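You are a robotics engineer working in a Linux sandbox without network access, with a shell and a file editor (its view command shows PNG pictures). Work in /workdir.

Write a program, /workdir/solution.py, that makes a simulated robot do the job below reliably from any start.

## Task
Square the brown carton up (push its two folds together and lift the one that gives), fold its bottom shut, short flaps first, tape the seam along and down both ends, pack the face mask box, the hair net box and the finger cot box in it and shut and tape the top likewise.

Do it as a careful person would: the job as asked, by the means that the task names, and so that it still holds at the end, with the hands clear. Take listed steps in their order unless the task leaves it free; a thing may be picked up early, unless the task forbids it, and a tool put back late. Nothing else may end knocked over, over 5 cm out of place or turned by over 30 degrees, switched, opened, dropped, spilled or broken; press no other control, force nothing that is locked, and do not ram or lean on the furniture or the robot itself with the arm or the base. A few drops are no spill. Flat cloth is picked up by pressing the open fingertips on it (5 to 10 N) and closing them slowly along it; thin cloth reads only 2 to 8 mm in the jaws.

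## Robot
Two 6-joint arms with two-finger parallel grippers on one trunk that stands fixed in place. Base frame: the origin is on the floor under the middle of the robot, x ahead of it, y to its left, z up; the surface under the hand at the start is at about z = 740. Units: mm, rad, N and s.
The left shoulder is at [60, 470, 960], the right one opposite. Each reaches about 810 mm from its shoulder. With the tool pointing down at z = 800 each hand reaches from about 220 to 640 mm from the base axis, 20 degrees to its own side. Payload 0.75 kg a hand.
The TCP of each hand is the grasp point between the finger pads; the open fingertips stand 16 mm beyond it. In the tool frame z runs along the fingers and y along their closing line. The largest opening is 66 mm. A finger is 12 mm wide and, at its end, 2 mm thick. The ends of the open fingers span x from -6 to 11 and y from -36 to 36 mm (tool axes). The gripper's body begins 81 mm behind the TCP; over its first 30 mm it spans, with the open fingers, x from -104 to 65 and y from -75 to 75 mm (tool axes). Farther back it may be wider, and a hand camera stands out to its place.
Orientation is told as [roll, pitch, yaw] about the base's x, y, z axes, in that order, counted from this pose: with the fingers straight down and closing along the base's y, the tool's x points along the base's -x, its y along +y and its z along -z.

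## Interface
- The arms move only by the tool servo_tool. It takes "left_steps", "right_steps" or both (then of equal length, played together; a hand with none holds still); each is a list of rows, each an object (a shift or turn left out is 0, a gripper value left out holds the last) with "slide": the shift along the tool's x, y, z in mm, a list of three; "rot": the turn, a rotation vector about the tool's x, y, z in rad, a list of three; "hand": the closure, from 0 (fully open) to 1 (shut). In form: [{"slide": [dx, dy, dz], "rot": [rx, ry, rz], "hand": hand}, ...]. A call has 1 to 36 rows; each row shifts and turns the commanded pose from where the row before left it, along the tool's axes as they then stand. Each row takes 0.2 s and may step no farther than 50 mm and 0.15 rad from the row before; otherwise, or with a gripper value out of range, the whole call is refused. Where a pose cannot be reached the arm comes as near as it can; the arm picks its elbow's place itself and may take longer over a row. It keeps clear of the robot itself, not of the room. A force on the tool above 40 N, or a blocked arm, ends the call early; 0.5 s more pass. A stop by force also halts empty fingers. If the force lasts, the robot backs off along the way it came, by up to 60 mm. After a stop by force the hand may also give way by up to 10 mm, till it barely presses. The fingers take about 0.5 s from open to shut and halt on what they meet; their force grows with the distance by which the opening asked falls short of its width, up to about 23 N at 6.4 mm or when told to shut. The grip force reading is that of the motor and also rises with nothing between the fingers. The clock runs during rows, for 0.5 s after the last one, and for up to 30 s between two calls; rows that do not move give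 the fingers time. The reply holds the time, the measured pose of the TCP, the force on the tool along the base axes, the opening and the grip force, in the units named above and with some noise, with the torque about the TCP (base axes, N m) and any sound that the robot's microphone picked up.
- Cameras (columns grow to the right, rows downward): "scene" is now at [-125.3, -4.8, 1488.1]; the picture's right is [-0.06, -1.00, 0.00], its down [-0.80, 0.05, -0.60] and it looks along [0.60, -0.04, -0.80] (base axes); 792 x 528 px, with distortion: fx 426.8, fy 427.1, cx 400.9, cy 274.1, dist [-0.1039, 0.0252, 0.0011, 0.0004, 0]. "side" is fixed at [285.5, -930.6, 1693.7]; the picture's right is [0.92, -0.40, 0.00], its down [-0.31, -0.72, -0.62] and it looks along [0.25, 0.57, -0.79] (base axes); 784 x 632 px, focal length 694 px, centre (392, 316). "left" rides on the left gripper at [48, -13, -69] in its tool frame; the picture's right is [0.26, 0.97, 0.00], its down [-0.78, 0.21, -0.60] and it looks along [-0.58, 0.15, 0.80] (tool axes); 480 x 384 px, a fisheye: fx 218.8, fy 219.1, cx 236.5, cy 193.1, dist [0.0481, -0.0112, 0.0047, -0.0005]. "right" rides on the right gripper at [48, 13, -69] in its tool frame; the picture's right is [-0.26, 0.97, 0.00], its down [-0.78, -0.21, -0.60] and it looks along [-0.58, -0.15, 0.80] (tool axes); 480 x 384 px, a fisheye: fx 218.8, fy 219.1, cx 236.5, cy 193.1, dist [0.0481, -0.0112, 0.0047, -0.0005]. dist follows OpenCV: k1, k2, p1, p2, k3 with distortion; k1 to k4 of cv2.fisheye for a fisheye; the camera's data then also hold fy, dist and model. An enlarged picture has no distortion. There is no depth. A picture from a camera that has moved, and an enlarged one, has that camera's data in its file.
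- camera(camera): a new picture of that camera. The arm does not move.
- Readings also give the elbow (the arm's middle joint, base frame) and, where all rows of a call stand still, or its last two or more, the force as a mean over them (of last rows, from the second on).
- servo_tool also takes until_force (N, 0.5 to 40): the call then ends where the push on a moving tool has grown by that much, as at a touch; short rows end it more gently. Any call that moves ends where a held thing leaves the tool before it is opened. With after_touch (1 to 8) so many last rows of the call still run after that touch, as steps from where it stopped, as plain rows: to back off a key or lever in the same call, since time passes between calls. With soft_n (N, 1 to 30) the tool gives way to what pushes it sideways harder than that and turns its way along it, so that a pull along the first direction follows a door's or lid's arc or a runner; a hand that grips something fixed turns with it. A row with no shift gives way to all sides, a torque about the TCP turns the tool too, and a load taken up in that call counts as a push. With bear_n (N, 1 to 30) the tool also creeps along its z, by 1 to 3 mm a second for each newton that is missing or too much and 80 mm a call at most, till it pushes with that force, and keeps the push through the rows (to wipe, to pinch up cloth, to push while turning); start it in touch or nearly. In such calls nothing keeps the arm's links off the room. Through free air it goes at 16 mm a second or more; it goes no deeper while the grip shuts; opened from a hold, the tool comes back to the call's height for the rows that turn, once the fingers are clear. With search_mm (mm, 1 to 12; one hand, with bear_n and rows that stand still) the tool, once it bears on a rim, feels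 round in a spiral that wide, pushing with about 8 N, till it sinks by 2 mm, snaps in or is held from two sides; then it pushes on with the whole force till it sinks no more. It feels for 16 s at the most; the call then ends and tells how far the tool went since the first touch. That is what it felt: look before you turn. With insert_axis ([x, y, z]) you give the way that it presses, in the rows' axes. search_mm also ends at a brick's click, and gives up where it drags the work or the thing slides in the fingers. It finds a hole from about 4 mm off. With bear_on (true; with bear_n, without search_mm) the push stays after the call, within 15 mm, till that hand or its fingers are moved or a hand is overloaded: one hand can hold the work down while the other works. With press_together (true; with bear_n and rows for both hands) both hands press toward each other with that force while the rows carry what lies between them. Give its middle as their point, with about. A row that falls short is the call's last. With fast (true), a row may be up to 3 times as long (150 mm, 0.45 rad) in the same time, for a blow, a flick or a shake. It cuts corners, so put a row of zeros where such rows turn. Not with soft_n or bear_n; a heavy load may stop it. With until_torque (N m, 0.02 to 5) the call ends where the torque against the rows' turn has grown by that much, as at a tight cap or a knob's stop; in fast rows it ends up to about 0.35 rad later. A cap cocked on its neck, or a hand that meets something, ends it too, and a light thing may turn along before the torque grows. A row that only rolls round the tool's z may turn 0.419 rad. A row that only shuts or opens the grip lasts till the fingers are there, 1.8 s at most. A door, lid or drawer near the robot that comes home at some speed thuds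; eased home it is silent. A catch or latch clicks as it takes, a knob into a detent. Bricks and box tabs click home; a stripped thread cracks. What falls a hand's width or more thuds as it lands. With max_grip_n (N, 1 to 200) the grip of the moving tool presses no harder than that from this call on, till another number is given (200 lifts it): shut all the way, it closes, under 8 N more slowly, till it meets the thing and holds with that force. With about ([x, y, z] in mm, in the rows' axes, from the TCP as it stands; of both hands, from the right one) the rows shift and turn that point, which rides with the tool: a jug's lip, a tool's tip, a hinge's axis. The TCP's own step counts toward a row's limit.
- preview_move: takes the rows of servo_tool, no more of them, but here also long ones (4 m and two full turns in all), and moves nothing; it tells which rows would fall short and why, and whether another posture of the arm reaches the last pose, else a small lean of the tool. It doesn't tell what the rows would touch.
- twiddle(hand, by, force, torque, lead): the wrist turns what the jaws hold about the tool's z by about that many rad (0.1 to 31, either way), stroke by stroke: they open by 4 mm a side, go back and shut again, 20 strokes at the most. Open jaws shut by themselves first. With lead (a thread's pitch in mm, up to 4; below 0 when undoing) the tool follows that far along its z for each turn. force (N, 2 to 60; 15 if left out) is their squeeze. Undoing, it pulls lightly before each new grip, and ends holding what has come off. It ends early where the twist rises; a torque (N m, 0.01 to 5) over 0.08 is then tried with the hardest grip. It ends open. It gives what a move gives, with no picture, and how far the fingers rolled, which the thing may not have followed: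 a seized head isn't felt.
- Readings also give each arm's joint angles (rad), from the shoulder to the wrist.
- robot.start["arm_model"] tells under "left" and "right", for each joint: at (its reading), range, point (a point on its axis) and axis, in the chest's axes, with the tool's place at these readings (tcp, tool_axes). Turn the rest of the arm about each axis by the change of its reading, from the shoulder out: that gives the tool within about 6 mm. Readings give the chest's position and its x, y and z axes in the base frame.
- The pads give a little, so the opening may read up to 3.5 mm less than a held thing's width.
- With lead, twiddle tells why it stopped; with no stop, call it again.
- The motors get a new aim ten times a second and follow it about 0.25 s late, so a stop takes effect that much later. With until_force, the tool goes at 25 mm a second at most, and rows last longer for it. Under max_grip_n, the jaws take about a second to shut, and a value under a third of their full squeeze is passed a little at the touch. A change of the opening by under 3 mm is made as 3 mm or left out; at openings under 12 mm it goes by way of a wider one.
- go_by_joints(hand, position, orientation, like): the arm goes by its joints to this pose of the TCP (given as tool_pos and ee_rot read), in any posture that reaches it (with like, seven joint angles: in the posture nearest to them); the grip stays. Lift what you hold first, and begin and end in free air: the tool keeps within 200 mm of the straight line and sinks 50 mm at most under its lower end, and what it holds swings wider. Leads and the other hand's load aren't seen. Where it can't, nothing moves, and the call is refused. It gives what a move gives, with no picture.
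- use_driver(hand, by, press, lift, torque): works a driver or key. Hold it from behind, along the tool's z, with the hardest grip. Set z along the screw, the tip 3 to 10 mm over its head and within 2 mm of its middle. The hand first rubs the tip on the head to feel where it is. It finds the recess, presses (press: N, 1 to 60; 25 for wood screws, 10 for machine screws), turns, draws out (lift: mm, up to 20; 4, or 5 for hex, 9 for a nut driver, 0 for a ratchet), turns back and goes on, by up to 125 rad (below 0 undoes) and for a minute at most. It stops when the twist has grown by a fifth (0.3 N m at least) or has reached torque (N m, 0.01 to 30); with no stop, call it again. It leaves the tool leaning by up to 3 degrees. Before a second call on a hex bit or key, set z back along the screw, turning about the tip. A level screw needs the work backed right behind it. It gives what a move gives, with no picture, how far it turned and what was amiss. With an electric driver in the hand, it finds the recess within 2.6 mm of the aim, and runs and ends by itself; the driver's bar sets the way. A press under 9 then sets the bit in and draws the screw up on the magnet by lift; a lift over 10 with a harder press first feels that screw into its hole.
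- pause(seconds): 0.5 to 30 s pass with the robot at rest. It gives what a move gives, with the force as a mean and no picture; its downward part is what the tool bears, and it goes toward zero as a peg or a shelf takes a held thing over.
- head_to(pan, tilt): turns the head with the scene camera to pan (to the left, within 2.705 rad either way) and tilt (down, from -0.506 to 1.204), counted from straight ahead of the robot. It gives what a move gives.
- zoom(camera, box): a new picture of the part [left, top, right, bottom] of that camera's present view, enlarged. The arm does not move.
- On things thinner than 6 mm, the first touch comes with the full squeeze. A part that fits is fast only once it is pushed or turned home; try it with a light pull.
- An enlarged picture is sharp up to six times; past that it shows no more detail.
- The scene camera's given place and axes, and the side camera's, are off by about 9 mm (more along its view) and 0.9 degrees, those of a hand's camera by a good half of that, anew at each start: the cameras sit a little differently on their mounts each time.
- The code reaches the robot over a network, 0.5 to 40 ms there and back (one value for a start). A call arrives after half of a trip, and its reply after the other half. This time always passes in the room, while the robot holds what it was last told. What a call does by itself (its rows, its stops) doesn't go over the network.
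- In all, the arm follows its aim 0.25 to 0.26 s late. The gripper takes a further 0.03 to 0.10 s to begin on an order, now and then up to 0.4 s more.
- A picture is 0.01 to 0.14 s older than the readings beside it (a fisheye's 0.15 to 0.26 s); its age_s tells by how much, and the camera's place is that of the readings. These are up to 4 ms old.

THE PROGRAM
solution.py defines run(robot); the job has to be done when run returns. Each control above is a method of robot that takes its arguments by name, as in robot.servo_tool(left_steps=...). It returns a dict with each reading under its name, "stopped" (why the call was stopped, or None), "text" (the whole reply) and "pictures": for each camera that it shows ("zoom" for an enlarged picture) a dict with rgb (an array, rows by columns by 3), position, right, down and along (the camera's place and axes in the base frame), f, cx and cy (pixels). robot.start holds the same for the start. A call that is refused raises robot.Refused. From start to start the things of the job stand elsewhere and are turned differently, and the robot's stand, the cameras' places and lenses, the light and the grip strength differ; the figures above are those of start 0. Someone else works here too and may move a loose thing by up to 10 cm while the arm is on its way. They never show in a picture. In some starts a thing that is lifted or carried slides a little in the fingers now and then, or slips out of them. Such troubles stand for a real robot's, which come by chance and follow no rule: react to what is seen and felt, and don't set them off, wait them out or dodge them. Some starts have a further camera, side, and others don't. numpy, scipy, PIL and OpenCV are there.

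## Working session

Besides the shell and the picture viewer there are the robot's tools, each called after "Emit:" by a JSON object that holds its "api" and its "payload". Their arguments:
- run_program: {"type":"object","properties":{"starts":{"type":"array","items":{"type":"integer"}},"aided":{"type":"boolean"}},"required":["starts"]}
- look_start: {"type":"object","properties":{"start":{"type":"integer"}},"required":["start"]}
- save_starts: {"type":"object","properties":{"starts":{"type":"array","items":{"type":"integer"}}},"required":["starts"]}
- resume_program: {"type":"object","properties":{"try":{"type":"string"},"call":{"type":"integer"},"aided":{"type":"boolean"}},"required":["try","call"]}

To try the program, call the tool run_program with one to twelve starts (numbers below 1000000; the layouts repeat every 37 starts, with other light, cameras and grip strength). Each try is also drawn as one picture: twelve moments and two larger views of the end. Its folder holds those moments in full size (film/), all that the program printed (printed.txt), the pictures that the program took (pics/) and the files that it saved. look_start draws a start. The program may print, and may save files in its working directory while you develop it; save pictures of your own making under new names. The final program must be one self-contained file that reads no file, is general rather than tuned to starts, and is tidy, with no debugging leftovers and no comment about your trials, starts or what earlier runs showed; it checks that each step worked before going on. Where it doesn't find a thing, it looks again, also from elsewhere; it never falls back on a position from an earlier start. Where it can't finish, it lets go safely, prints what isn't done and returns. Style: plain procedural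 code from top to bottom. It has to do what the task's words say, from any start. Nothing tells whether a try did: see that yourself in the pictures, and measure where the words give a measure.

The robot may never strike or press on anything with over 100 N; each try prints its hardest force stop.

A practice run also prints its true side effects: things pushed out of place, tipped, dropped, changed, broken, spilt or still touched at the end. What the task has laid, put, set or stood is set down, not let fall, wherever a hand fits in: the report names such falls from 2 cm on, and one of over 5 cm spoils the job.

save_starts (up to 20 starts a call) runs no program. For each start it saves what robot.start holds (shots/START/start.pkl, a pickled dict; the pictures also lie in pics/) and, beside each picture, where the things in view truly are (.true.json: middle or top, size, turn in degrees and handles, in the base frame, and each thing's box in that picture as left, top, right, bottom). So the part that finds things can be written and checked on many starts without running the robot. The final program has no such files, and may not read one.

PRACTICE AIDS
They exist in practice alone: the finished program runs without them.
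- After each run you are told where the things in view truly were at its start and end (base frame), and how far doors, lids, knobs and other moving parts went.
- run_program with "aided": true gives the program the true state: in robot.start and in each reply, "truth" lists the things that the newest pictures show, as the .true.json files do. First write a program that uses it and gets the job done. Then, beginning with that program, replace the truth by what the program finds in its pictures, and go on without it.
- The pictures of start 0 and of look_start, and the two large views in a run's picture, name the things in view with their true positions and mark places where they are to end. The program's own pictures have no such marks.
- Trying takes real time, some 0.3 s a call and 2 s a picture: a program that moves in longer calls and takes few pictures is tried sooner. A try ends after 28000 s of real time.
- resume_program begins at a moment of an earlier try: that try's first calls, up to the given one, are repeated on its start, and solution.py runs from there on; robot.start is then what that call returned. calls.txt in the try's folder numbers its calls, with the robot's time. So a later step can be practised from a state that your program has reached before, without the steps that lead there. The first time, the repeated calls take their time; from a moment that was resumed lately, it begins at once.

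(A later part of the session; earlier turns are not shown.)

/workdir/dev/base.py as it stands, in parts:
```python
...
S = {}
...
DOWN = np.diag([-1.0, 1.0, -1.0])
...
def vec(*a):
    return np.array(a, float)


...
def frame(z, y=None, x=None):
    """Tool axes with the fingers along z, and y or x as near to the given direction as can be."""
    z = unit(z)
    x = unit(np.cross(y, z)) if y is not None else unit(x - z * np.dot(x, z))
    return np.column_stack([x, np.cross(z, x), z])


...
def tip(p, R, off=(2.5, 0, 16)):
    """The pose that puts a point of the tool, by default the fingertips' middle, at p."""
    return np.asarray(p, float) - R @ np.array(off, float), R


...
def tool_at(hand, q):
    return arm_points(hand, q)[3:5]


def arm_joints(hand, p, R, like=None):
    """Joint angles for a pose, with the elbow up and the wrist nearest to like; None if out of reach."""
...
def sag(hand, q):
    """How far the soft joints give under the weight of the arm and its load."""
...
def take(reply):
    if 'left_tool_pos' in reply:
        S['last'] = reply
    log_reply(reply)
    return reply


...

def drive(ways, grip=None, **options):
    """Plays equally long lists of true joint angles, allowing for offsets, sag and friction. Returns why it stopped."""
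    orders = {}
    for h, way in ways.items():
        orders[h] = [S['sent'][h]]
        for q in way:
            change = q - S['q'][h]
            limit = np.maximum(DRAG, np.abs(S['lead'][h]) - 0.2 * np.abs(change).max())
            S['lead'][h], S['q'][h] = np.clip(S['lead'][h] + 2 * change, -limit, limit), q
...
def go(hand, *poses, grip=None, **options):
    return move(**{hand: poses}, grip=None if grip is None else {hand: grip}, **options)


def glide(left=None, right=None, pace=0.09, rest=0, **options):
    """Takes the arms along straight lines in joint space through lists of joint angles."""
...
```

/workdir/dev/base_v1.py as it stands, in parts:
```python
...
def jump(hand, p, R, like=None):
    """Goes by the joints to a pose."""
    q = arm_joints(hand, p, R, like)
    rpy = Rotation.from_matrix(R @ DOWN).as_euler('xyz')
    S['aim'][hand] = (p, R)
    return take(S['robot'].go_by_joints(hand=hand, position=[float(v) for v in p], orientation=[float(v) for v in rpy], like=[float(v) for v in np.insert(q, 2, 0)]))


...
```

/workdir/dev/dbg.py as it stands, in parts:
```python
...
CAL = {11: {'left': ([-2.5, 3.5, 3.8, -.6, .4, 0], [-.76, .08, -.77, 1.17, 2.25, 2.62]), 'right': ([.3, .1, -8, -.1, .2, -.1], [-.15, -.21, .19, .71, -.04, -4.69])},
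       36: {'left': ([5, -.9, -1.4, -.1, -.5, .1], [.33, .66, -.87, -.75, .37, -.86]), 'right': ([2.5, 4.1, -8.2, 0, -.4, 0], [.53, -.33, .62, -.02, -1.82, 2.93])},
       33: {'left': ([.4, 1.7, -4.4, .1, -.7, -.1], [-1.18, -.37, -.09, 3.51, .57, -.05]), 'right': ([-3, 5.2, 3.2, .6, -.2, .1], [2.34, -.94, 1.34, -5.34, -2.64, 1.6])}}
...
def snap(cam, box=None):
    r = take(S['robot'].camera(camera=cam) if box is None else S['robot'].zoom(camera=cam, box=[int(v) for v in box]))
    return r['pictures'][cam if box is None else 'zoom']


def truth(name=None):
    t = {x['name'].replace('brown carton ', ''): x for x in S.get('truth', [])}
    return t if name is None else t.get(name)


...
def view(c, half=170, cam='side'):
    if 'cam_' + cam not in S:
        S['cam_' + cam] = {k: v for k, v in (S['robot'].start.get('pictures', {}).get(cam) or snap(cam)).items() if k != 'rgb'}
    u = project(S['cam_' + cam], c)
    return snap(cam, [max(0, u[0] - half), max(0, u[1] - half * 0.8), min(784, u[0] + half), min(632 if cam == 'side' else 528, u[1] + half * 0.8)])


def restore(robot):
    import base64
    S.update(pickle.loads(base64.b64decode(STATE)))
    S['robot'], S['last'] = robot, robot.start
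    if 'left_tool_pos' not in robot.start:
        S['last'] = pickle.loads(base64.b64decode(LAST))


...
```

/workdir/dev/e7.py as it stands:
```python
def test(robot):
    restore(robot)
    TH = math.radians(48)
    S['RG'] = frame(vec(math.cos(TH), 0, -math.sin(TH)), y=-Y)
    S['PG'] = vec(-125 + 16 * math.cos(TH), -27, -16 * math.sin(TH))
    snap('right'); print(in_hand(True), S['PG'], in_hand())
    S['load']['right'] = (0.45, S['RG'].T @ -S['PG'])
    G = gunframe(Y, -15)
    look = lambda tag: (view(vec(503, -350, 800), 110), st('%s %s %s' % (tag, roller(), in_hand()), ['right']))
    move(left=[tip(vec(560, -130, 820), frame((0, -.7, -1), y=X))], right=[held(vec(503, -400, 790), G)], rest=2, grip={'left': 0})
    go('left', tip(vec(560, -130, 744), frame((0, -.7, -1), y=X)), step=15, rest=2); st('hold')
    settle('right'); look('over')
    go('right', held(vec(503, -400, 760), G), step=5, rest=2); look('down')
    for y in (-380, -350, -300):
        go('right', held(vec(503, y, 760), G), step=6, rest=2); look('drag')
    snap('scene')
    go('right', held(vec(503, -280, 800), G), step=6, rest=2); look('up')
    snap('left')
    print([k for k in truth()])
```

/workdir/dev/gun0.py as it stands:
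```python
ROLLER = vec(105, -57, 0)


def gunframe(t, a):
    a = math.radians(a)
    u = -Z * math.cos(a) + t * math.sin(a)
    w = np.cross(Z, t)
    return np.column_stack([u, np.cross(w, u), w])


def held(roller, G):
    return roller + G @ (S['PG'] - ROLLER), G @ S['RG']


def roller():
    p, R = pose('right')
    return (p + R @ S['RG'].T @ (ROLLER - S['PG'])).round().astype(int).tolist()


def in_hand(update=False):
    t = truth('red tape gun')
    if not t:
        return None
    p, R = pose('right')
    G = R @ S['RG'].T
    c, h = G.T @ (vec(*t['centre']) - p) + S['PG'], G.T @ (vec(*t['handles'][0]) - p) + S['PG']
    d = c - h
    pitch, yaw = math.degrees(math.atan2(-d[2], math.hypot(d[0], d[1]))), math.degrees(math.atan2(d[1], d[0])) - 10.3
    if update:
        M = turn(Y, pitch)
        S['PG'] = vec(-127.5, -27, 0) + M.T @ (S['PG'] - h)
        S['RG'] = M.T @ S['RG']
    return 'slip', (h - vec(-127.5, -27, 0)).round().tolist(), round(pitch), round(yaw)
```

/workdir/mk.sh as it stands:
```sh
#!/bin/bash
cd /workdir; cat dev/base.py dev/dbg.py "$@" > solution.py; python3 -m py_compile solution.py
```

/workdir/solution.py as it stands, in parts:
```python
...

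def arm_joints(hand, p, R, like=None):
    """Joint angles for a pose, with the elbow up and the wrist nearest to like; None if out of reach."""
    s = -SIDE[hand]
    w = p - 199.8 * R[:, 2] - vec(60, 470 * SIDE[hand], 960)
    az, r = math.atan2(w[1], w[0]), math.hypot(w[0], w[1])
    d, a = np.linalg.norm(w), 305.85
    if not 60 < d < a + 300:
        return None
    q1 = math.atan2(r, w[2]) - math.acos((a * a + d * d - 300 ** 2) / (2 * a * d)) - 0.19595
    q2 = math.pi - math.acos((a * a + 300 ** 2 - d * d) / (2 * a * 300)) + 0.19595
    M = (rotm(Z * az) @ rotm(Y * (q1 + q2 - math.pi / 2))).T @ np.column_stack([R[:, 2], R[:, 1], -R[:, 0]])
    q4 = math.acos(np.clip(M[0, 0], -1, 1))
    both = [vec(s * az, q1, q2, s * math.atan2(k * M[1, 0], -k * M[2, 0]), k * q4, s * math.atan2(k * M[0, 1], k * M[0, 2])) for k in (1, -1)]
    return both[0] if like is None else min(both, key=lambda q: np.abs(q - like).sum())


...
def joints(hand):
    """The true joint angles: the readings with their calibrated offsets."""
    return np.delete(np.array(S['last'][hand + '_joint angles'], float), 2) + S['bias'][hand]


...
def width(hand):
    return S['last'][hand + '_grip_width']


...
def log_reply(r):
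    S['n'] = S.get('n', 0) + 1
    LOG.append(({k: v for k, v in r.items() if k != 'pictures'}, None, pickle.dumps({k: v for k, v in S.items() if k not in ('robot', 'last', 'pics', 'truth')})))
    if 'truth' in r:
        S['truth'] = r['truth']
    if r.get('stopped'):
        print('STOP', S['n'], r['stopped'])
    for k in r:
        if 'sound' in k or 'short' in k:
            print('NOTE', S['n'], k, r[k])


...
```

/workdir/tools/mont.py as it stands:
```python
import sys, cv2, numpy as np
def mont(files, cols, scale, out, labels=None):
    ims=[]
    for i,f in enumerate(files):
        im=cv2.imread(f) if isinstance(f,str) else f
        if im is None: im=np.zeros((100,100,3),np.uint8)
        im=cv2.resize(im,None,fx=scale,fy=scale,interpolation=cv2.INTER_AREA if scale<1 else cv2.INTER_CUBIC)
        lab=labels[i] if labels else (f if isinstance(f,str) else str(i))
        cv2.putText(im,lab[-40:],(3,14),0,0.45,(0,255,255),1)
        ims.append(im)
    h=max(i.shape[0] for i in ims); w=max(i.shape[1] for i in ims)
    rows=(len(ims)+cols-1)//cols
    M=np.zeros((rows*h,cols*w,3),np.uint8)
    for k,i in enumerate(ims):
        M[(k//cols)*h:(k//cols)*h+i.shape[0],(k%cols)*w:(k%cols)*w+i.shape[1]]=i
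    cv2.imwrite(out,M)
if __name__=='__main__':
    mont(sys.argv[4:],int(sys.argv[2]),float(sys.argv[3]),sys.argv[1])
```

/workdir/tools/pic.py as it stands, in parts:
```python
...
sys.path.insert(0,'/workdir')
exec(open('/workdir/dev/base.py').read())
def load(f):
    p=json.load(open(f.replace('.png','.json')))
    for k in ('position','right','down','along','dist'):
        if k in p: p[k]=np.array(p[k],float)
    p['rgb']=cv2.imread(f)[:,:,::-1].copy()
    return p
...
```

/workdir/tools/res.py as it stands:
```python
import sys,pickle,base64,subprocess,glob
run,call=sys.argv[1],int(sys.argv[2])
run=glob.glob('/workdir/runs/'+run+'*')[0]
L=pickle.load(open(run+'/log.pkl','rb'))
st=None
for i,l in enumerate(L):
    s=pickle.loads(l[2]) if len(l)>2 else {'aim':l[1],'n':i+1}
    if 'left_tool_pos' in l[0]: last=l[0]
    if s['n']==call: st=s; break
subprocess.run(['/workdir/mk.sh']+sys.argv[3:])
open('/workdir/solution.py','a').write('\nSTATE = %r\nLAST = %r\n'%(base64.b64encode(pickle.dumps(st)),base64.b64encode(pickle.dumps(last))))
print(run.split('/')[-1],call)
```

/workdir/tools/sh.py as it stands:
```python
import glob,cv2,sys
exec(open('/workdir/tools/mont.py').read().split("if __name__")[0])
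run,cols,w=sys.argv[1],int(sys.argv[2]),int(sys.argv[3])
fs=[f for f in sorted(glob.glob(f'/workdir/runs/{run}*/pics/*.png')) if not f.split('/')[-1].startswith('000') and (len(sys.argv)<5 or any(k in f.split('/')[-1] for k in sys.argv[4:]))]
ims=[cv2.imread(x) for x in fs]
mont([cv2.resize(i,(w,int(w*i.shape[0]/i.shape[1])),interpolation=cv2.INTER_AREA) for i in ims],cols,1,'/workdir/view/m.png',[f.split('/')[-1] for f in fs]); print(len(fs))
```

Emit:
{"api": "resume_program", "payload": {"try": "021_start33", "call": 14, "aided": true}}

```text
start 33: the program crashed; ended at 30 s after 1 calls; force stops 0; side effects: tape gun is still touched; picture: runs/022_start33/film.png
truly, at the start (base frame, mm): face mask box middle [591.0, 75.0, 765.0], turned -90.0 degrees; brown carton inside top [458.0, -185.0, 828.0], turned -90.0 degrees; hair net box middle [503.0, 75.0, 763.0], turned -90.0 degrees; finger cot box middle [417.0, 75.0, 761.0], turned -90.0 degrees; brown carton back bottom flap middle [409.0, -355.0, 752.0], turned to 0.0 degrees (shut 90.0, open 0.0); brown carton front bottom flap middle [409.0, -185.0, 742.0], turned to 0.0 degrees (shut 90.0, open 0.0); brown carton left bottom flap middle [413.0, -150.0, 749.0], turned to 0.0 degrees (shut 90.0, open 0.0); brown carton back wall middle [503.0, -355.0, 752.0], turned to 178.0 degrees (shut 90.0, open 0.0); brown carton left wall middle [503.0, -150.0, 749.0], turned to 2.0 degrees (shut 90.0, open 0.0); brown carton back top flap middle [597.0, -355.0, 752.0], turned to 0.0 degrees (shut 90.0, open 0.0); brown carton front top flap middle [597.0, -185.0, 742.0], turned to 0.0 degrees (shut 90.0, open 0.0); brown carton left top flap middle [593.0, -150.0, 749.0], turned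 to 0.0 degrees (shut 90.0, open 0.0); order tray middle [503.0, 75.0, 745.0], turned -90.0 degrees; red tape gun middle [523.0, -600.0, 769.0], turned 0.0 degrees
truly, at the end (base frame, mm): face mask box middle [591.0, 75.0, 765.0], turned -90.0 degrees; brown carton inside top [458.0, -185.0, 828.0], turned -90.0 degrees; hair net box middle [503.0, 75.0, 763.0], turned -90.0 degrees; finger cot box middle [417.0, 75.0, 761.0], turned -90.0 degrees; red tape gun middle [531.0, -413.0, 992.0], turned -38.0 degrees; brown carton back wall middle [503.0, -355.0, 752.0], turned to 178.0 degrees (shut 90.0, open 0.0); brown carton back top flap middle [597.0, -355.0, 752.0], turned to 0.0 degrees (shut 90.0, open 0.0); brown carton back bottom flap middle [409.0, -355.0, 752.0], turned to 0.0 degrees (shut 90.0, open 0.0); brown carton front top flap middle [597.0, -185.0, 742.0], turned to 0.0 degrees (shut 90.0, open 0.0); brown carton left wall middle [503.0, -150.0, 749.0], turned to 2.0 degrees (shut 90.0, open 0.0); brown carton front bottom flap middle [409.0, -185.0, 742.0], turned to 0.0 degrees (shut 90.0, open 0.0); brown carton left top flap middle [593.0, -150.0, 749.0], turned to 0.0 degrees (shut 90.0, open 0.0); order tray middle [503.0, 75.0, 745.0], turned -90.0 degrees; brown carton left bottom flap middle [413.0, -150.0, 749.0], turned to 0.0 degrees (shut 90.0, open 0.0)
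truly, parts that move: brown carton back bottom flap turns from 90 (shut) to 0 (open) degrees: 0 at the start, 0 to 0 on the way, 0 at the end; brown carton front bottom flap turns from 90 (shut) to 0 (open) degrees: 0 at the start, 0 to 0 on the way, 0 at the end; brown carton left bottom flap turns from 90 (shut) to 0 (open) degrees: 0 at the start, 0 to 0 on the way, 0 at the end; brown carton back wall turns from 90 (shut) to 0 (open) degrees: 178 at the start, 178 to 178 on the way, 178 at the end; brown carton left wall turns from 90 (shut) to 0 (open) degrees: 2 at the start, 2 to 2 on the way, 2 at the end; brown carton back top flap turns from 90 (shut) to 0 (open) degrees: 0 at the start, 0 to 0 on the way, 0 at the end; brown carton front top flap turns from 90 (shut) to 0 (open) degrees: 0 at the start, 0 to 0 on the way, 0 at the end; brown carton left top flap turns from 90 (shut) to 0 (open) degrees: 0 at the start, 0 to 0 on the way, 0 at the end
('slip', [12.0, -2.0, 6.0], 21, 0) [-119.91606259  -24.78302443  -16.38368195] ('slip', [0.0, 0.0, 0.0], 0, -1)
Traceback (most recent call last):
  File "solution.py", line 353, in run
    test(robot)
    ~~~~^^^^^^^
  File "solution.py", line 400, in test
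    move(left=[tip(vec(560, -130, 820), frame((0, -.7, -1), y=X))], right=[held(vec(503, -400, 790), G)], rest=2, grip={'left': 0})
    ~~~~^^^^^^^^^^^^^^^^^^^^^^^^^^^^^^^^^^^^^^^^^^^^^^^^^^^^^^^^^^^^^^^^^^^^^^^^^^^^^^^^^^^^^^^^^^^^^^^^^^^^^^^^^^^^^^^^^^^^^^^^^^^
  File "solution.py", line 208, in move
    raise Failed('the %s hand cannot reach %s' % (h, np.round(to[h][0])))
<run_path>.Failed: the left hand cannot reach [ 560. -123.  835.]
```

```bash
cd /workdir; cat > tools/dry.py <<'E'
"""Kinematic dry run of solution.py: dry.py START | dry.py RUN CALL"""
import sys,pickle,glob,io,contextlib,os,traceback,numpy as np
from scipy.spatial.transform import Rotation
N={}; exec(compile(open('/workdir/solution.py').read(),'solution.py','exec'),N)
os.chdir('/tmp')
class Fake:
    Refused=ValueError
    def __init__(s):
        s.truth=[]
        if len(sys.argv)>2:
            run=glob.glob('/workdir/runs/'+sys.argv[1]+'*')[0]; n=int(run.split('start')[-1])%37
            for l in pickle.load(open(run+'/log.pkl','rb')):
                if 'left_tool_pos' in l[0]: s.start=l[0]
                if l[0].get('truth'): s.truth=l[0]['truth']
                if pickle.loads(l[2])['n']==int(sys.argv[2]): break
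            s.pics=pickle.load(open(f'/workdir/shots/{n}/start.pkl','rb'))['pictures']; s.sent=dict(pickle.loads(l[2])['sent'])
        else:
            s.start=pickle.load(open(f'/workdir/shots/{int(sys.argv[1])%37}/start.pkl','rb')); s.pics=s.start['pictures']; s.sent=None
            import json
            T={}
            for f in glob.glob(f'/workdir/shots/{int(sys.argv[1])%37}/pics/*.true.json'):
                for t in json.load(open(f))['things']: T[t['name']]=t
            s.truth=s.start['truth']=list(T.values())
        s.r={k:v for k,v in s.start.items() if k!='pictures'}; s.n=0; s.t=0; s.warned=set()
        if s.sent is None: s.sent={h:(np.array(s.r[h+'_tool_pos']),Rotation.from_euler('xyz',s.r[h+'_ee_rot']).as_matrix()@N['DOWN']) for h in N['HANDS']}
    def reply(s,**k): s.n+=1; return dict(s.r,stopped=None,truth=s.truth,**k)
    def warn(s,m):
        if (s.n,m[:12]) not in s.warned: s.warned.add((s.n,m[:12])); print('DRY call',N['S'].get('n',0)+1,m,file=sys.stderr)
    def servo_tool(s,**k):
        for h in N['HANDS']:
            rows=k.get(h+'_steps',[])
            for row in rows:
                p,R=s.sent[h]; p=p+R@np.array(row.get('slide',[0,0,0])); R=R@N['rotm'](row.get('rot',[0,0,0])); s.sent[h]=(p,R)
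                q0=np.delete(s.r[h+'_joint angles'],2); q=N['arm_joints'](h,p,R,q0)
                if q is None: s.warn(h+' reach'); continue
                if (q<N['LIMITS'][:,0]).any() or (q>N['LIMITS'][:,1]).any(): s.warn(h+' limit %s'%q.round(2))
                if np.abs(q-q0).max()>.45: s.warn(h+' jump %s %s'%(q0.round(2),q.round(2)))
                s.r[h+'_joint angles']=list(np.insert(q,2,0)); s.r[h+'_tool_pos']=list(p); s.r[h+'_ee_rot']=list(Rotation.from_matrix(R@N['DOWN']).as_euler('xyz'))
                if 'hand' in row: s.r[h+'_grip_width']=66*(1-row['hand'])
        s.t+=.5+.2*max(len(k.get(h+'_steps',[])) for h in N['HANDS'])
        return s.reply()
    def camera(s,camera): return s.reply(pictures={camera:s.pics[camera]})
    def zoom(s,camera,box): return s.reply(pictures={'zoom':s.pics[camera]})
    def pause(s,**k): return s.reply()
    def head_to(s,**k): return s.reply()
f=Fake()
try:
    with contextlib.redirect_stdout(io.StringIO()): N['run'](f)
    print('dry ok',f.n,'calls %.0f s'%f.t)
except Exception: print(''.join(traceback.format_exc().splitlines(True)[-9:])[-900:])
E
echo "subprocess.run(['python3','/workdir/tools/dry.py',sys.argv[1],sys.argv[2]])" >> tools/res.py
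sed -i 's/vec(560, -130, 820), frame((0, -.7, -1), y=X)/vec(450, -100, 820), frame((.5, -.9, -1), y=X)/; s/vec(560, -130, 744), frame((0, -.7, -1), y=X)/vec(450, -100, 746), frame((.5, -.9, -1), y=X)/' dev/e7.py;  python3 tools/res.py 021 14 dev/gun0.py dev/e7.py
```

```text
dry ok 17 calls 17 s
021_start33 14
```

Emit:
{"api": "resume_program", "payload": {"try": "021_start33", "call": 14, "aided": true}}

```text
start 33: the program ran to its end; ended at 47 s after 17 calls; force stops 0; side effects: tape gun is still touched; picture: runs/023_start33/film.png
truly, at the start (base frame, mm): face mask box middle [591.0, 75.0, 765.0], turned -90.0 degrees; brown carton inside top [458.0, -185.0, 828.0], turned -90.0 degrees; hair net box middle [503.0, 75.0, 763.0], turned -90.0 degrees; finger cot box middle [417.0, 75.0, 761.0], turned -90.0 degrees; brown carton back bottom flap middle [409.0, -355.0, 752.0], turned to 0.0 degrees (shut 90.0, open 0.0); brown carton front bottom flap middle [409.0, -185.0, 742.0], turned to 0.0 degrees (shut 90.0, open 0.0); brown carton left bottom flap middle [413.0, -150.0, 749.0], turned to 0.0 degrees (shut 90.0, open 0.0); brown carton back wall middle [503.0, -355.0, 752.0], turned to 178.0 degrees (shut 90.0, open 0.0); brown carton left wall middle [503.0, -150.0, 749.0], turned to 2.0 degrees (shut 90.0, open 0.0); brown carton back top flap middle [597.0, -355.0, 752.0], turned to 0.0 degrees (shut 90.0, open 0.0); brown carton front top flap middle [597.0, -185.0, 742.0], turned to 0.0 degrees (shut 90.0, open 0.0); brown carton left top flap middle [593.0, -150.0, 749.0], turned to 0.0 degrees (shut 90.0, open 0.0); order tray middle [503.0, 75.0, 745.0], turned -90.0 degrees; red tape gun middle [523.0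, -600.0, 769.0], turned 0.0 degrees
truly, at the end (base frame, mm): brown carton middle [503.0, -185.0, 742.0], turned -90.0 degrees; face mask box middle [591.0, 75.0, 765.0], turned -90.0 degrees; brown carton inside top [458.0, -185.0, 828.0], turned -90.0 degrees; hair net box middle [503.0, 75.0, 763.0], turned -90.0 degrees; finger cot box middle [417.0, 75.0, 761.0], turned -90.0 degrees; brown carton left bottom flap middle [413.0, -150.0, 749.0], turned to 0.0 degrees (shut 90.0, open 0.0); brown carton left wall middle [503.0, -150.0, 749.0], turned to 2.0 degrees (shut 90.0, open 0.0); brown carton front bottom flap middle [409.0, -185.0, 742.0], turned to 0.0 degrees (shut 90.0, open 0.0); red tape gun middle [507.0, -288.0, 953.0], turned -82.0 degrees; brown carton left top flap middle [593.0, -150.0, 749.0], turned to 0.0 degrees (shut 90.0, open 0.0); brown carton front top flap middle [597.0, -185.0, 742.0], turned to 0.0 degrees (shut 90.0, open 0.0); order tray middle [503.0, 75.0, 745.0], turned -90.0 degrees; brown carton back bottom flap middle [409.0, -355.0, 752.0], turned to 0.0 degrees (shut 90.0, open 0.0); brown carton back wall middle [503.0, -355.0, 752.0], turned to 178.0 degrees (shut 90.0, open 0.0); brown carton back top flap middle [597.0, -355.0, 752.0], turned to 0.0 degrees (shut 90.0, open 0.0)
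truly, parts that move: brown carton back bottom flap turns from 90 (shut) to 0 (open) degrees: 0 at the start, 0 to 0 on the way, 0 at the end; brown carton front bottom flap turns from 90 (shut) to 0 (open) degrees: 0 at the start, 0 to 0 on the way, 0 at the end; brown carton left bottom flap turns from 90 (shut) to 0 (open) degrees: 0 at the start, 0 to 0 on the way, 0 at the end; brown carton back wall turns from 90 (shut) to 0 (open) degrees: 178 at the start, 178 to 178 on the way, 178 at the end; brown carton left wall turns from 90 (shut) to 0 (open) degrees: 2 at the start, 2 to 2 on the way, 2 at the end; brown carton back top flap turns from 90 (shut) to 0 (open) degrees: 0 at the start, 0 to 0 on the way, 0 at the end; brown carton front top flap turns from 90 (shut) to 0 (open) degrees: 0 at the start, 0 to 0 on the way, 0 at the end; brown carton left top flap turns from 90 (shut) to 0 (open) degrees: 0 at the start, 0 to 0 on the way, 0 at the end
('slip', [12.0, -2.0, 6.0], 21, 0) [-119.91606259  -24.78302443  -16.38368195] ('slip', [0.0, 0.0, 0.0], 0, -1)
17 hold | l p[449 -97 778] e[5 -5 19] r1.6 F[-5 5 2] w0 | r p[519 -370 1022] e[0 3 7] r1.2 F[-6 -2 -6] w22
19 over [502, -399, 791] ('slip', [1.0, 0.0, 0.0], 0, -1) | r p[519 -372 1017] e[0 0 1] r0.2 F[-6 -2 -6] w22
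21 down [509, -395, 768] ('slip', [1.0, 1.0, 1.0], 1, -1) | r p[521 -371 994] e[2 2 9] r1.3 F[-1 0 -2] w22
23 drag [507, -379, 769] ('slip', [1.0, 0.0, 0.0], 1, -1) | r p[521 -353 995] e[1 -1 9] r0.9 F[-6 -4 -4] w22
25 drag [510, -348, 770] ('slip', [1.0, 0.0, -1.0], 0, -1) | r p[522 -324 996] e[2 -1 10] r1.2 F[-5 -3 -2] w22
27 drag [512, -299, 772] ('slip', [3.0, 1.0, -1.0], 1, -1) | r p[523 -274 998] e[4 -1 13] r1.4 F[-5 -4 -2] w22
30 up [509, -278, 810] ('slip', [2.0, -1.0, -0.0], 0, -1) | r p[521 -255 1036] e[2 -2 10] r1.5 F[-4 -2 -5] w22
['brown carton', 'face mask box', 'inside', 'hair net box', 'finger cot box', 'left bottom flap', 'left wall', 'front bottom flap', 'red tape gun', 'left top flap', 'front top flap', 'order tray', 'back bottom flap', 'back wall', 'back top flap']
```

```bash
cd /workdir; python3 tools/sh.py 023 3 480 zoom
```

```text
6
```

View /workdir/view/m.png

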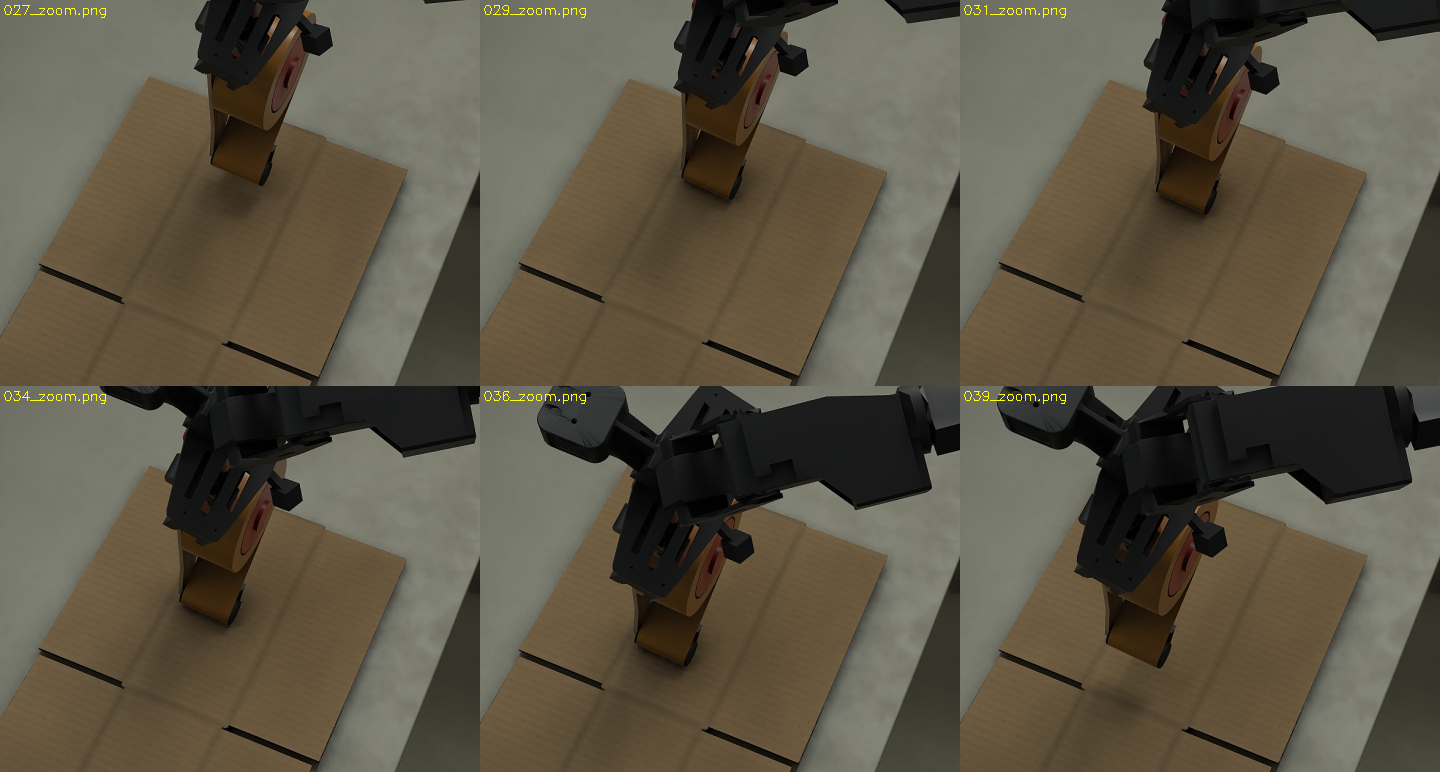

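```bash
cd /workdir
python3 - <<'E'
s=open('dev/base.py').read()
s=s.replace('''def drive(ways''','''def jump(hand, q):
    """Goes by the joints to true joint angles, which also ties the servo's aim to ours."""
    order = q - S['bias'][hand] - sag(hand, q)
    p, R = tool_at(hand, order)
    rpy = Rotation.from_matrix(R @ DOWN).as_euler('xyz')
    S['q'][hand], S['sent'][hand], S['lead'][hand] = q, (p, R), np.zeros(6)
    take(S['robot'].go_by_joints(hand=hand, position=p.tolist(), orientation=rpy.tolist(), like=np.insert(order, 2, 0).tolist()))


def drive(ways''')
open('dev/base.py','w').write(s)
s=open('tools/dry.py').read()
s=s.replace("    def camera(","""    def go_by_joints(s,hand,position,orientation,like):
        s.sent[hand]=(np.array(position),Rotation.from_euler('xyz',orientation).as_matrix()@N['DOWN']); s.r[hand+'_joint angles']=like
        return s.servo_tool(**{hand+'_steps':[{}]})
    def camera(""")
open('tools/dry.py','w').write(s)
E
cat > dev/e7.py <<'E'
def test(robot):
    restore(robot)
    TH = math.radians(48)
    S['RG'] = frame(vec(math.cos(TH), 0, -math.sin(TH)), y=-Y)
    S['PG'] = vec(-125 + 16 * math.cos(TH), -27, -16 * math.sin(TH))
    snap('right'); print(in_hand(True), S['PG'], in_hand())
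    S['load']['right'] = (0.45, S['RG'].T @ -S['PG'])
    G = gunframe(Y, -15)
    look = lambda tag: (view(vec(503, -350, 780), 70, 'scene'), st('%s %s %s' % (tag, roller(), in_hand()), ['right']))
    jump('right', S['q']['right'])
    jump('left', arm_joints('left', *tip(vec(450, -100, 860), frame((.5, -.9, -1), y=X))))
    go('right', held(vec(503, -400, 790), G), rest=2)
    go('left', tip(vec(450, -100, 746), frame((.5, -.9, -1), y=X)), step=15, rest=2, grip=0); st('hold')
    go('right', held(vec(503, -400, 752), G), step=5, rest=2); look('down')
    for y in (-380, -350, -300):
        go('right', held(vec(503, y, 752), G), step=6, rest=2); look('drag')
    go('right', held(vec(503, -280, 800), G), step=6, rest=2); look('up')
    go('right', held(vec(503, -280, 840), G), step=6, rest=2); look('up')
    print([k for k in truth() if 'tape' in k])
E
python3 tools/res.py 021 14 dev/gun0.py dev/e7.py
```

```text
dry ok 18 calls 19 s
021_start33 14
```

Emit:
{"api": "resume_program", "payload": {"try": "021_start33", "call": 14, "aided": true}}

```text
start 33: the program ran to its end; ended at 51 s after 18 calls; force stops 0; side effects: carton left bottom is still touched; tape gun is still touched; picture: runs/024_start33/film.png
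truly, at the start (base frame, mm): face mask box middle [591.0, 75.0, 765.0], turned -90.0 degrees; brown carton inside top [458.0, -185.0, 828.0], turned -90.0 degrees; hair net box middle [503.0, 75.0, 763.0], turned -90.0 degrees; finger cot box middle [417.0, 75.0, 761.0], turned -90.0 degrees; brown carton back bottom flap middle [409.0, -355.0, 752.0], turned to 0.0 degrees (shut 90.0, open 0.0); brown carton front bottom flap middle [409.0, -185.0, 742.0], turned to 0.0 degrees (shut 90.0, open 0.0); brown carton left bottom flap middle [413.0, -150.0, 749.0], turned to 0.0 degrees (shut 90.0, open 0.0); brown carton back wall middle [503.0, -355.0, 752.0], turned to 178.0 degrees (shut 90.0, open 0.0); brown carton left wall middle [503.0, -150.0, 749.0], turned to 2.0 degrees (shut 90.0, open 0.0); brown carton back top flap middle [597.0, -355.0, 752.0], turned to 0.0 degrees (shut 90.0, open 0.0); brown carton front top flap middle [597.0, -185.0, 742.0], turned to 0.0 degrees (shut 90.0, open 0.0); brown carton left top flap middle [593.0, -150.0, 749.0], turned to 0.0 degrees (shut 90.0, open 0.0); order tray middle [503.0, 75.0, 745.0], turned -90.0 degrees; red tape gun middle [523.0, -600.0, 769.0], turned 0.0 degrees
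truly, at the end (base frame, mm): brown carton middle [504.0, -186.0, 742.0], turned -90.0 degrees; face mask box middle [591.0, 75.0, 765.0], turned -90.0 degrees; brown carton inside top [460.0, -186.0, 828.0], turned -90.0 degrees; hair net box middle [503.0, 75.0, 763.0], turned -90.0 degrees; finger cot box middle [417.0, 75.0, 761.0], turned -90.0 degrees; brown carton left bottom flap middle [415.0, -150.0, 748.0], turned to 0.3 degrees (shut 90.0, open 0.0); brown carton left wall middle [505.0, -151.0, 749.0], turned to 2.0 degrees (shut 90.0, open 0.0); brown carton front bottom flap middle [411.0, -186.0, 742.0], turned to -0.0 degrees (shut 90.0, open 0.0); red tape gun middle [501.0, -292.0, 979.0], turned -98.0 degrees; brown carton left top flap middle [595.0, -152.0, 749.0], turned to 0.0 degrees (shut 90.0, open 0.0); order tray middle [503.0, 75.0, 745.0], turned -90.0 degrees; brown carton front top flap middle [598.0, -187.0, 742.0], turned to 0.0 degrees (shut 90.0, open 0.0); brown carton back bottom flap middle [409.0, -355.0, 752.0], turned to 0.0 degrees (shut 90.0, open 0.0); brown carton back wall middle [503.0, -356.0, 752.0], turned to 178.0 degrees (shut 90.0, open 0.0); brown carton back top flap middle [597.0, -357.0, 752.0], turned to 0.0 degrees (shut 90.0, open 0.0)
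truly, parts that move: brown carton back bottom flap turns from 90 (shut) to 0 (open) degrees: 0 at the start, 0 to 0 on the way, 0 at the end; brown carton front bottom flap turns from 90 (shut) to 0 (open) degrees: 0 at the start, 0 to 0 on the way, -0 at the end; brown carton left bottom flap turns from 90 (shut) to 0 (open) degrees: 0 at the start, 0 to 0.3 on the way, 0.3 at the end; brown carton back wall turns from 90 (shut) to 0 (open) degrees: 178 at the start, 178 to 178 on the way, 178 at the end; brown carton left wall turns from 90 (shut) to 0 (open) degrees: 2 at the start, 2 to 2 on the way, 2 at the end; brown carton back top flap turns from 90 (shut) to 0 (open) degrees: 0 at the start, 0 to 0 on the way, 0 at the end; brown carton front top flap turns from 90 (shut) to 0 (open) degrees: 0 at the start, 0 to 0 on the way, 0 at the end; brown carton left top flap turns from 90 (shut) to 0 (open) degrees: 0 at the start, 0 to 0 on the way, 0 at the end
('slip', [12.0, -2.0, 6.0], 21, 0) [-119.91606259  -24.78302443  -16.38368195] ('slip', [0.0, 0.0, 0.0], 0, -1)
19 hold | l p[446 -93 766] e[2 -1 7] r0.7 F[-4 6 6] w0 | r p[519 -371 1015] e[-1 2 0] r0.4 F[-5 -2 -6] w22
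22 down [519, -396, 767] ('slip', [-0.0, 2.0, -1.0], -3, -1) | r p[525 -370 993] e[6 3 16] r2.6 F[2 2 10] w22
24 drag [517, -390, 767] ('slip', [-0.0, 0.0, -1.0], -3, 1) | r p[524 -360 993] e[5 -7 15] r2.4 F[-4 -2 6] w22
26 drag [519, -360, 767] ('slip', [0.0, -0.0, -2.0], -3, 1) | r p[526 -330 993] e[7 -7 16] r2.4 F[-3 -4 7] w22
28 drag [520, -308, 769] ('slip', [1.0, -1.0, -1.0], -3, 1) | r p[527 -280 995] e[7 -7 17] r2.5 F[-4 -3 8] w22
30 up [502, -283, 800] ('slip', [2.0, -1.0, -1.0], -2, 1) | r p[519 -256 1025] e[0 -3 -1] r0.6 F[-7 -4 -6] w22
32 up [502, -283, 834] ('slip', [1.0, -1.0, -1.0], -2, 0) | r p[520 -256 1060] e[0 -3 -6] r0.6 F[-2 -1 -7] w22
['red tape gun']
```

```bash
cd /workdir; python3 tools/sh.py 024 3 480 zoom
```

```text
6
```

View /workdir/view/m.png

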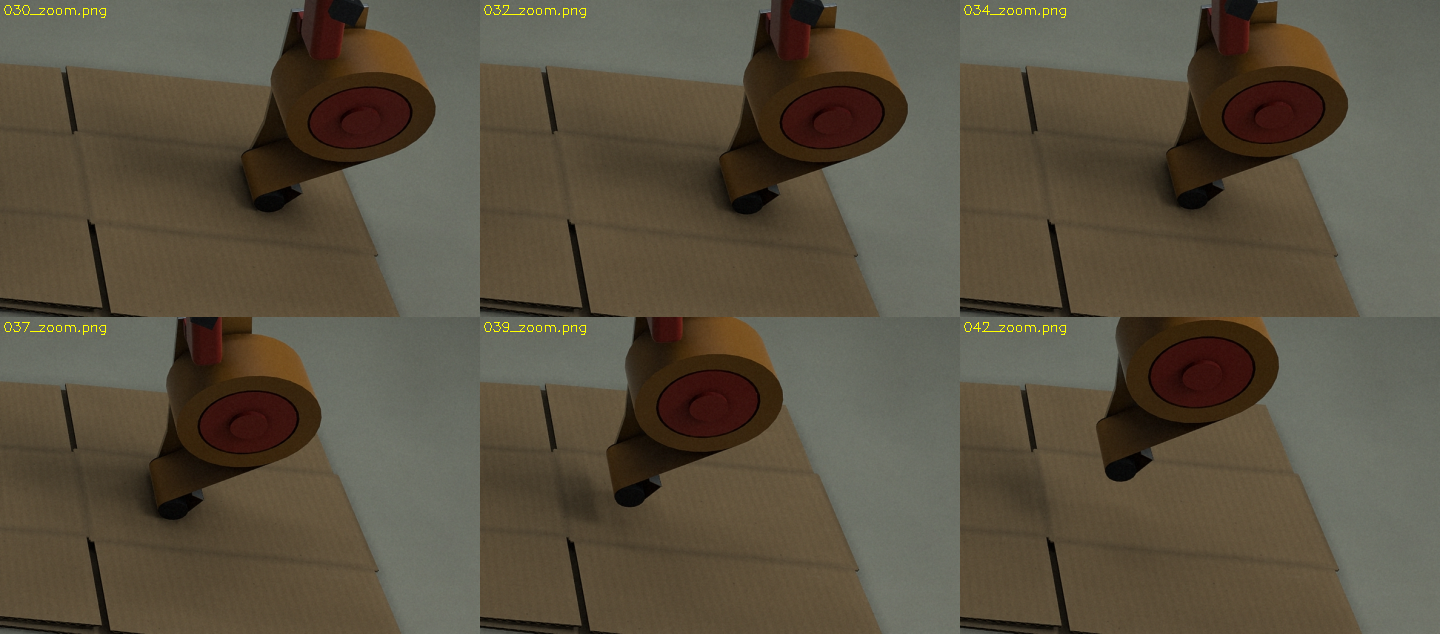

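```bash
cd /workdir; cat > dev/e7.py <<'E'
def test(robot):
    restore(robot)
    look = lambda tag, c=vec(503, -350, 780): (view(c, 70, 'scene'), st('%s %s %s' % (tag, roller(), in_hand()), ['right']))
    G = gunframe(Y, 38)
    glide(right=[arm_joints('right', *held(vec(495, -400, 800), G))], rest=2)
    go('right', held(vec(495, -400, 757), G), step=5, rest=2); look('down')
    G = gunframe(Y, 48)
    go('right', held(vec(495, -400, 757), G), step=5, rest=2); look('48')
    G = gunframe(Y, 38)
    go('right', held(vec(495, -330, 757), G), step=6, rest=2); look('drag')
    go('right', held(vec(495, -320, 820), G), step=6, rest=2); look('up')
    go('left', tip(vec(400, 0, 900), frame((.5, -.9, -1), y=X)), tip(vec(300, 250, 950), frame((.2, -.2, -1), y=X)))
    G = gunframe(-X, -20)
    c = vec(503, -150, 780)
    glide(right=[arm_joints('right', *held(vec(530, -150, 820), G))], rest=2)
    go('right', held(vec(530, -150, 757), G), step=5, rest=2); look('down', c)
    go('right', held(vec(440, -150, 757), G), step=6, rest=2)
    go('right', held(vec(430, -150, 800), G), step=6, rest=2); view(c, 90); st('up')
E
python3 tools/res.py 024 32 dev/gun0.py dev/e7.py
```

```text
dry ok 16 calls 35 s
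024_start33 32
```

Emit:
{"api": "resume_program", "payload": {"try": "024_start33", "call": 32, "aided": true}}

```text
start 33: the program ran to its end; ended at 86 s after 16 calls; force stops 0; side effects: tape gun is still touched; picture: runs/025_start33/film.png
truly, at the start (base frame, mm): face mask box middle [591.0, 75.0, 765.0], turned -90.0 degrees; brown carton inside top [458.0, -185.0, 828.0], turned -90.0 degrees; hair net box middle [503.0, 75.0, 763.0], turned -90.0 degrees; finger cot box middle [417.0, 75.0, 761.0], turned -90.0 degrees; brown carton back bottom flap middle [409.0, -355.0, 752.0], turned to 0.0 degrees (shut 90.0, open 0.0); brown carton front bottom flap middle [409.0, -185.0, 742.0], turned to 0.0 degrees (shut 90.0, open 0.0); brown carton left bottom flap middle [413.0, -150.0, 749.0], turned to 0.0 degrees (shut 90.0, open 0.0); brown carton back wall middle [503.0, -355.0, 752.0], turned to 178.0 degrees (shut 90.0, open 0.0); brown carton left wall middle [503.0, -150.0, 749.0], turned to 2.0 degrees (shut 90.0, open 0.0); brown carton back top flap middle [597.0, -355.0, 752.0], turned to 0.0 degrees (shut 90.0, open 0.0); brown carton front top flap middle [597.0, -185.0, 742.0], turned to 0.0 degrees (shut 90.0, open 0.0); brown carton left top flap middle [593.0, -150.0, 749.0], turned to 0.0 degrees (shut 90.0, open 0.0); order tray middle [503.0, 75.0, 745.0], turned -90.0 degrees; red tape gun middle [523.0, -600.0, 769.0], turned 0.0 degrees
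truly, at the end (base frame, mm): brown carton middle [504.0, -185.0, 742.0], turned -90.0 degrees; face mask box middle [591.0, 75.0, 765.0], turned -90.0 degrees; brown carton inside top [459.0, -184.0, 828.0], turned -90.0 degrees; hair net box middle [503.0, 75.0, 763.0], turned -90.0 degrees; finger cot box middle [417.0, 75.0, 761.0], turned -90.0 degrees; red tape gun middle [431.0, -148.0, 937.0], turned -2.0 degrees; brown carton left bottom flap middle [414.0, -149.0, 748.0], turned to 0.3 degrees (shut 90.0, open 0.0); brown carton front bottom flap middle [410.0, -184.0, 742.0], turned to 0.0 degrees (shut 90.0, open 0.0); brown carton left wall middle [504.0, -150.0, 749.0], turned to 2.0 degrees (shut 90.0, open 0.0); brown carton left top flap middle [594.0, -150.0, 749.0], turned to 0.0 degrees (shut 90.0, open 0.0); brown carton back bottom flap middle [409.0, -354.0, 751.0], turned to 0.1 degrees (shut 90.0, open 0.0); brown carton front top flap middle [597.0, -185.0, 742.0], turned to 0.0 degrees (shut 90.0, open 0.0); order tray middle [503.0, 75.0, 745.0], turned -90.0 degrees; brown carton back wall middle [502.0, -355.0, 752.0], turned to 178.0 degrees (shut 90.0, open 0.0); brown carton back top flap middle [596.0, -355.0, 752.0], turned to 0.0 degrees (shut 90.0, open 0.0)
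truly, parts that move: brown carton back bottom flap turns from 90 (shut) to 0 (open) degrees: 0 at the start, 0 to 0.1 on the way, 0.1 at the end; brown carton front bottom flap turns from 90 (shut) to 0 (open) degrees: 0 at the start, 0 to 0 on the way, 0 at the end; brown carton left bottom flap turns from 90 (shut) to 0 (open) degrees: 0 at the start, 0 to 0.3 on the way, 0.3 at the end; brown carton back wall turns from 90 (shut) to 0 (open) degrees: 178 at the start, 178 to 178 on the way, 178 at the end; brown carton left wall turns from 90 (shut) to 0 (open) degrees: 2 at the start, 2 to 2 on the way, 2 at the end; brown carton back top flap turns from 90 (shut) to 0 (open) degrees: 0 at the start, 0 to 0 on the way, 0 at the end; brown carton front top flap turns from 90 (shut) to 0 (open) degrees: 0 at the start, 0 to 0 on the way, 0 at the end; brown carton left top flap turns from 90 (shut) to 0 (open) degrees: 0 at the start, 0 to 0 on the way, 0 at the end
35 down [502, -397, 767] ('slip', [1.0, 5.0, 5.0], 3, -1) | r p[514 -564 921] e[3 0 7] r1.3 F[1 -1 4] w22
37 48 [505, -403, 772] ('slip', [-1.0, 5.0, 4.0], -1, -1) | r p[514 -594 896] e[3 -5 12] r2.0 F[-4 0 7] w22
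39 drag [501, -329, 765] ('slip', [1.0, 5.0, 2.0], 0, -1) | r p[514 -496 919] e[3 -2 5] r1.4 F[5 -3 0] w22
41 up [492, -322, 817] ('slip', [1.0, 3.0, 1.0], 1, 1) | r p[510 -486 974] e[-1 -2 -3] r0.6 F[-2 1 -6] w22
45 down [540, -147, 770] ('slip', [5.0, 2.0, -4.0], 0, 0) | r p[486 -134 991] e[3 0 11] r1.9 F[2 2 5] w22
48 up | l p[295 250 966] e[-2 -1 0] r0.3 F[1 -1 0] w0 | r p[384 -137 1015] e[1 -3 -8] r0.9 F[1 0 -8] w22
```

```bash
cd /workdir; python3 tools/sh.py 025 3 480 zoom
```

```text
7
```

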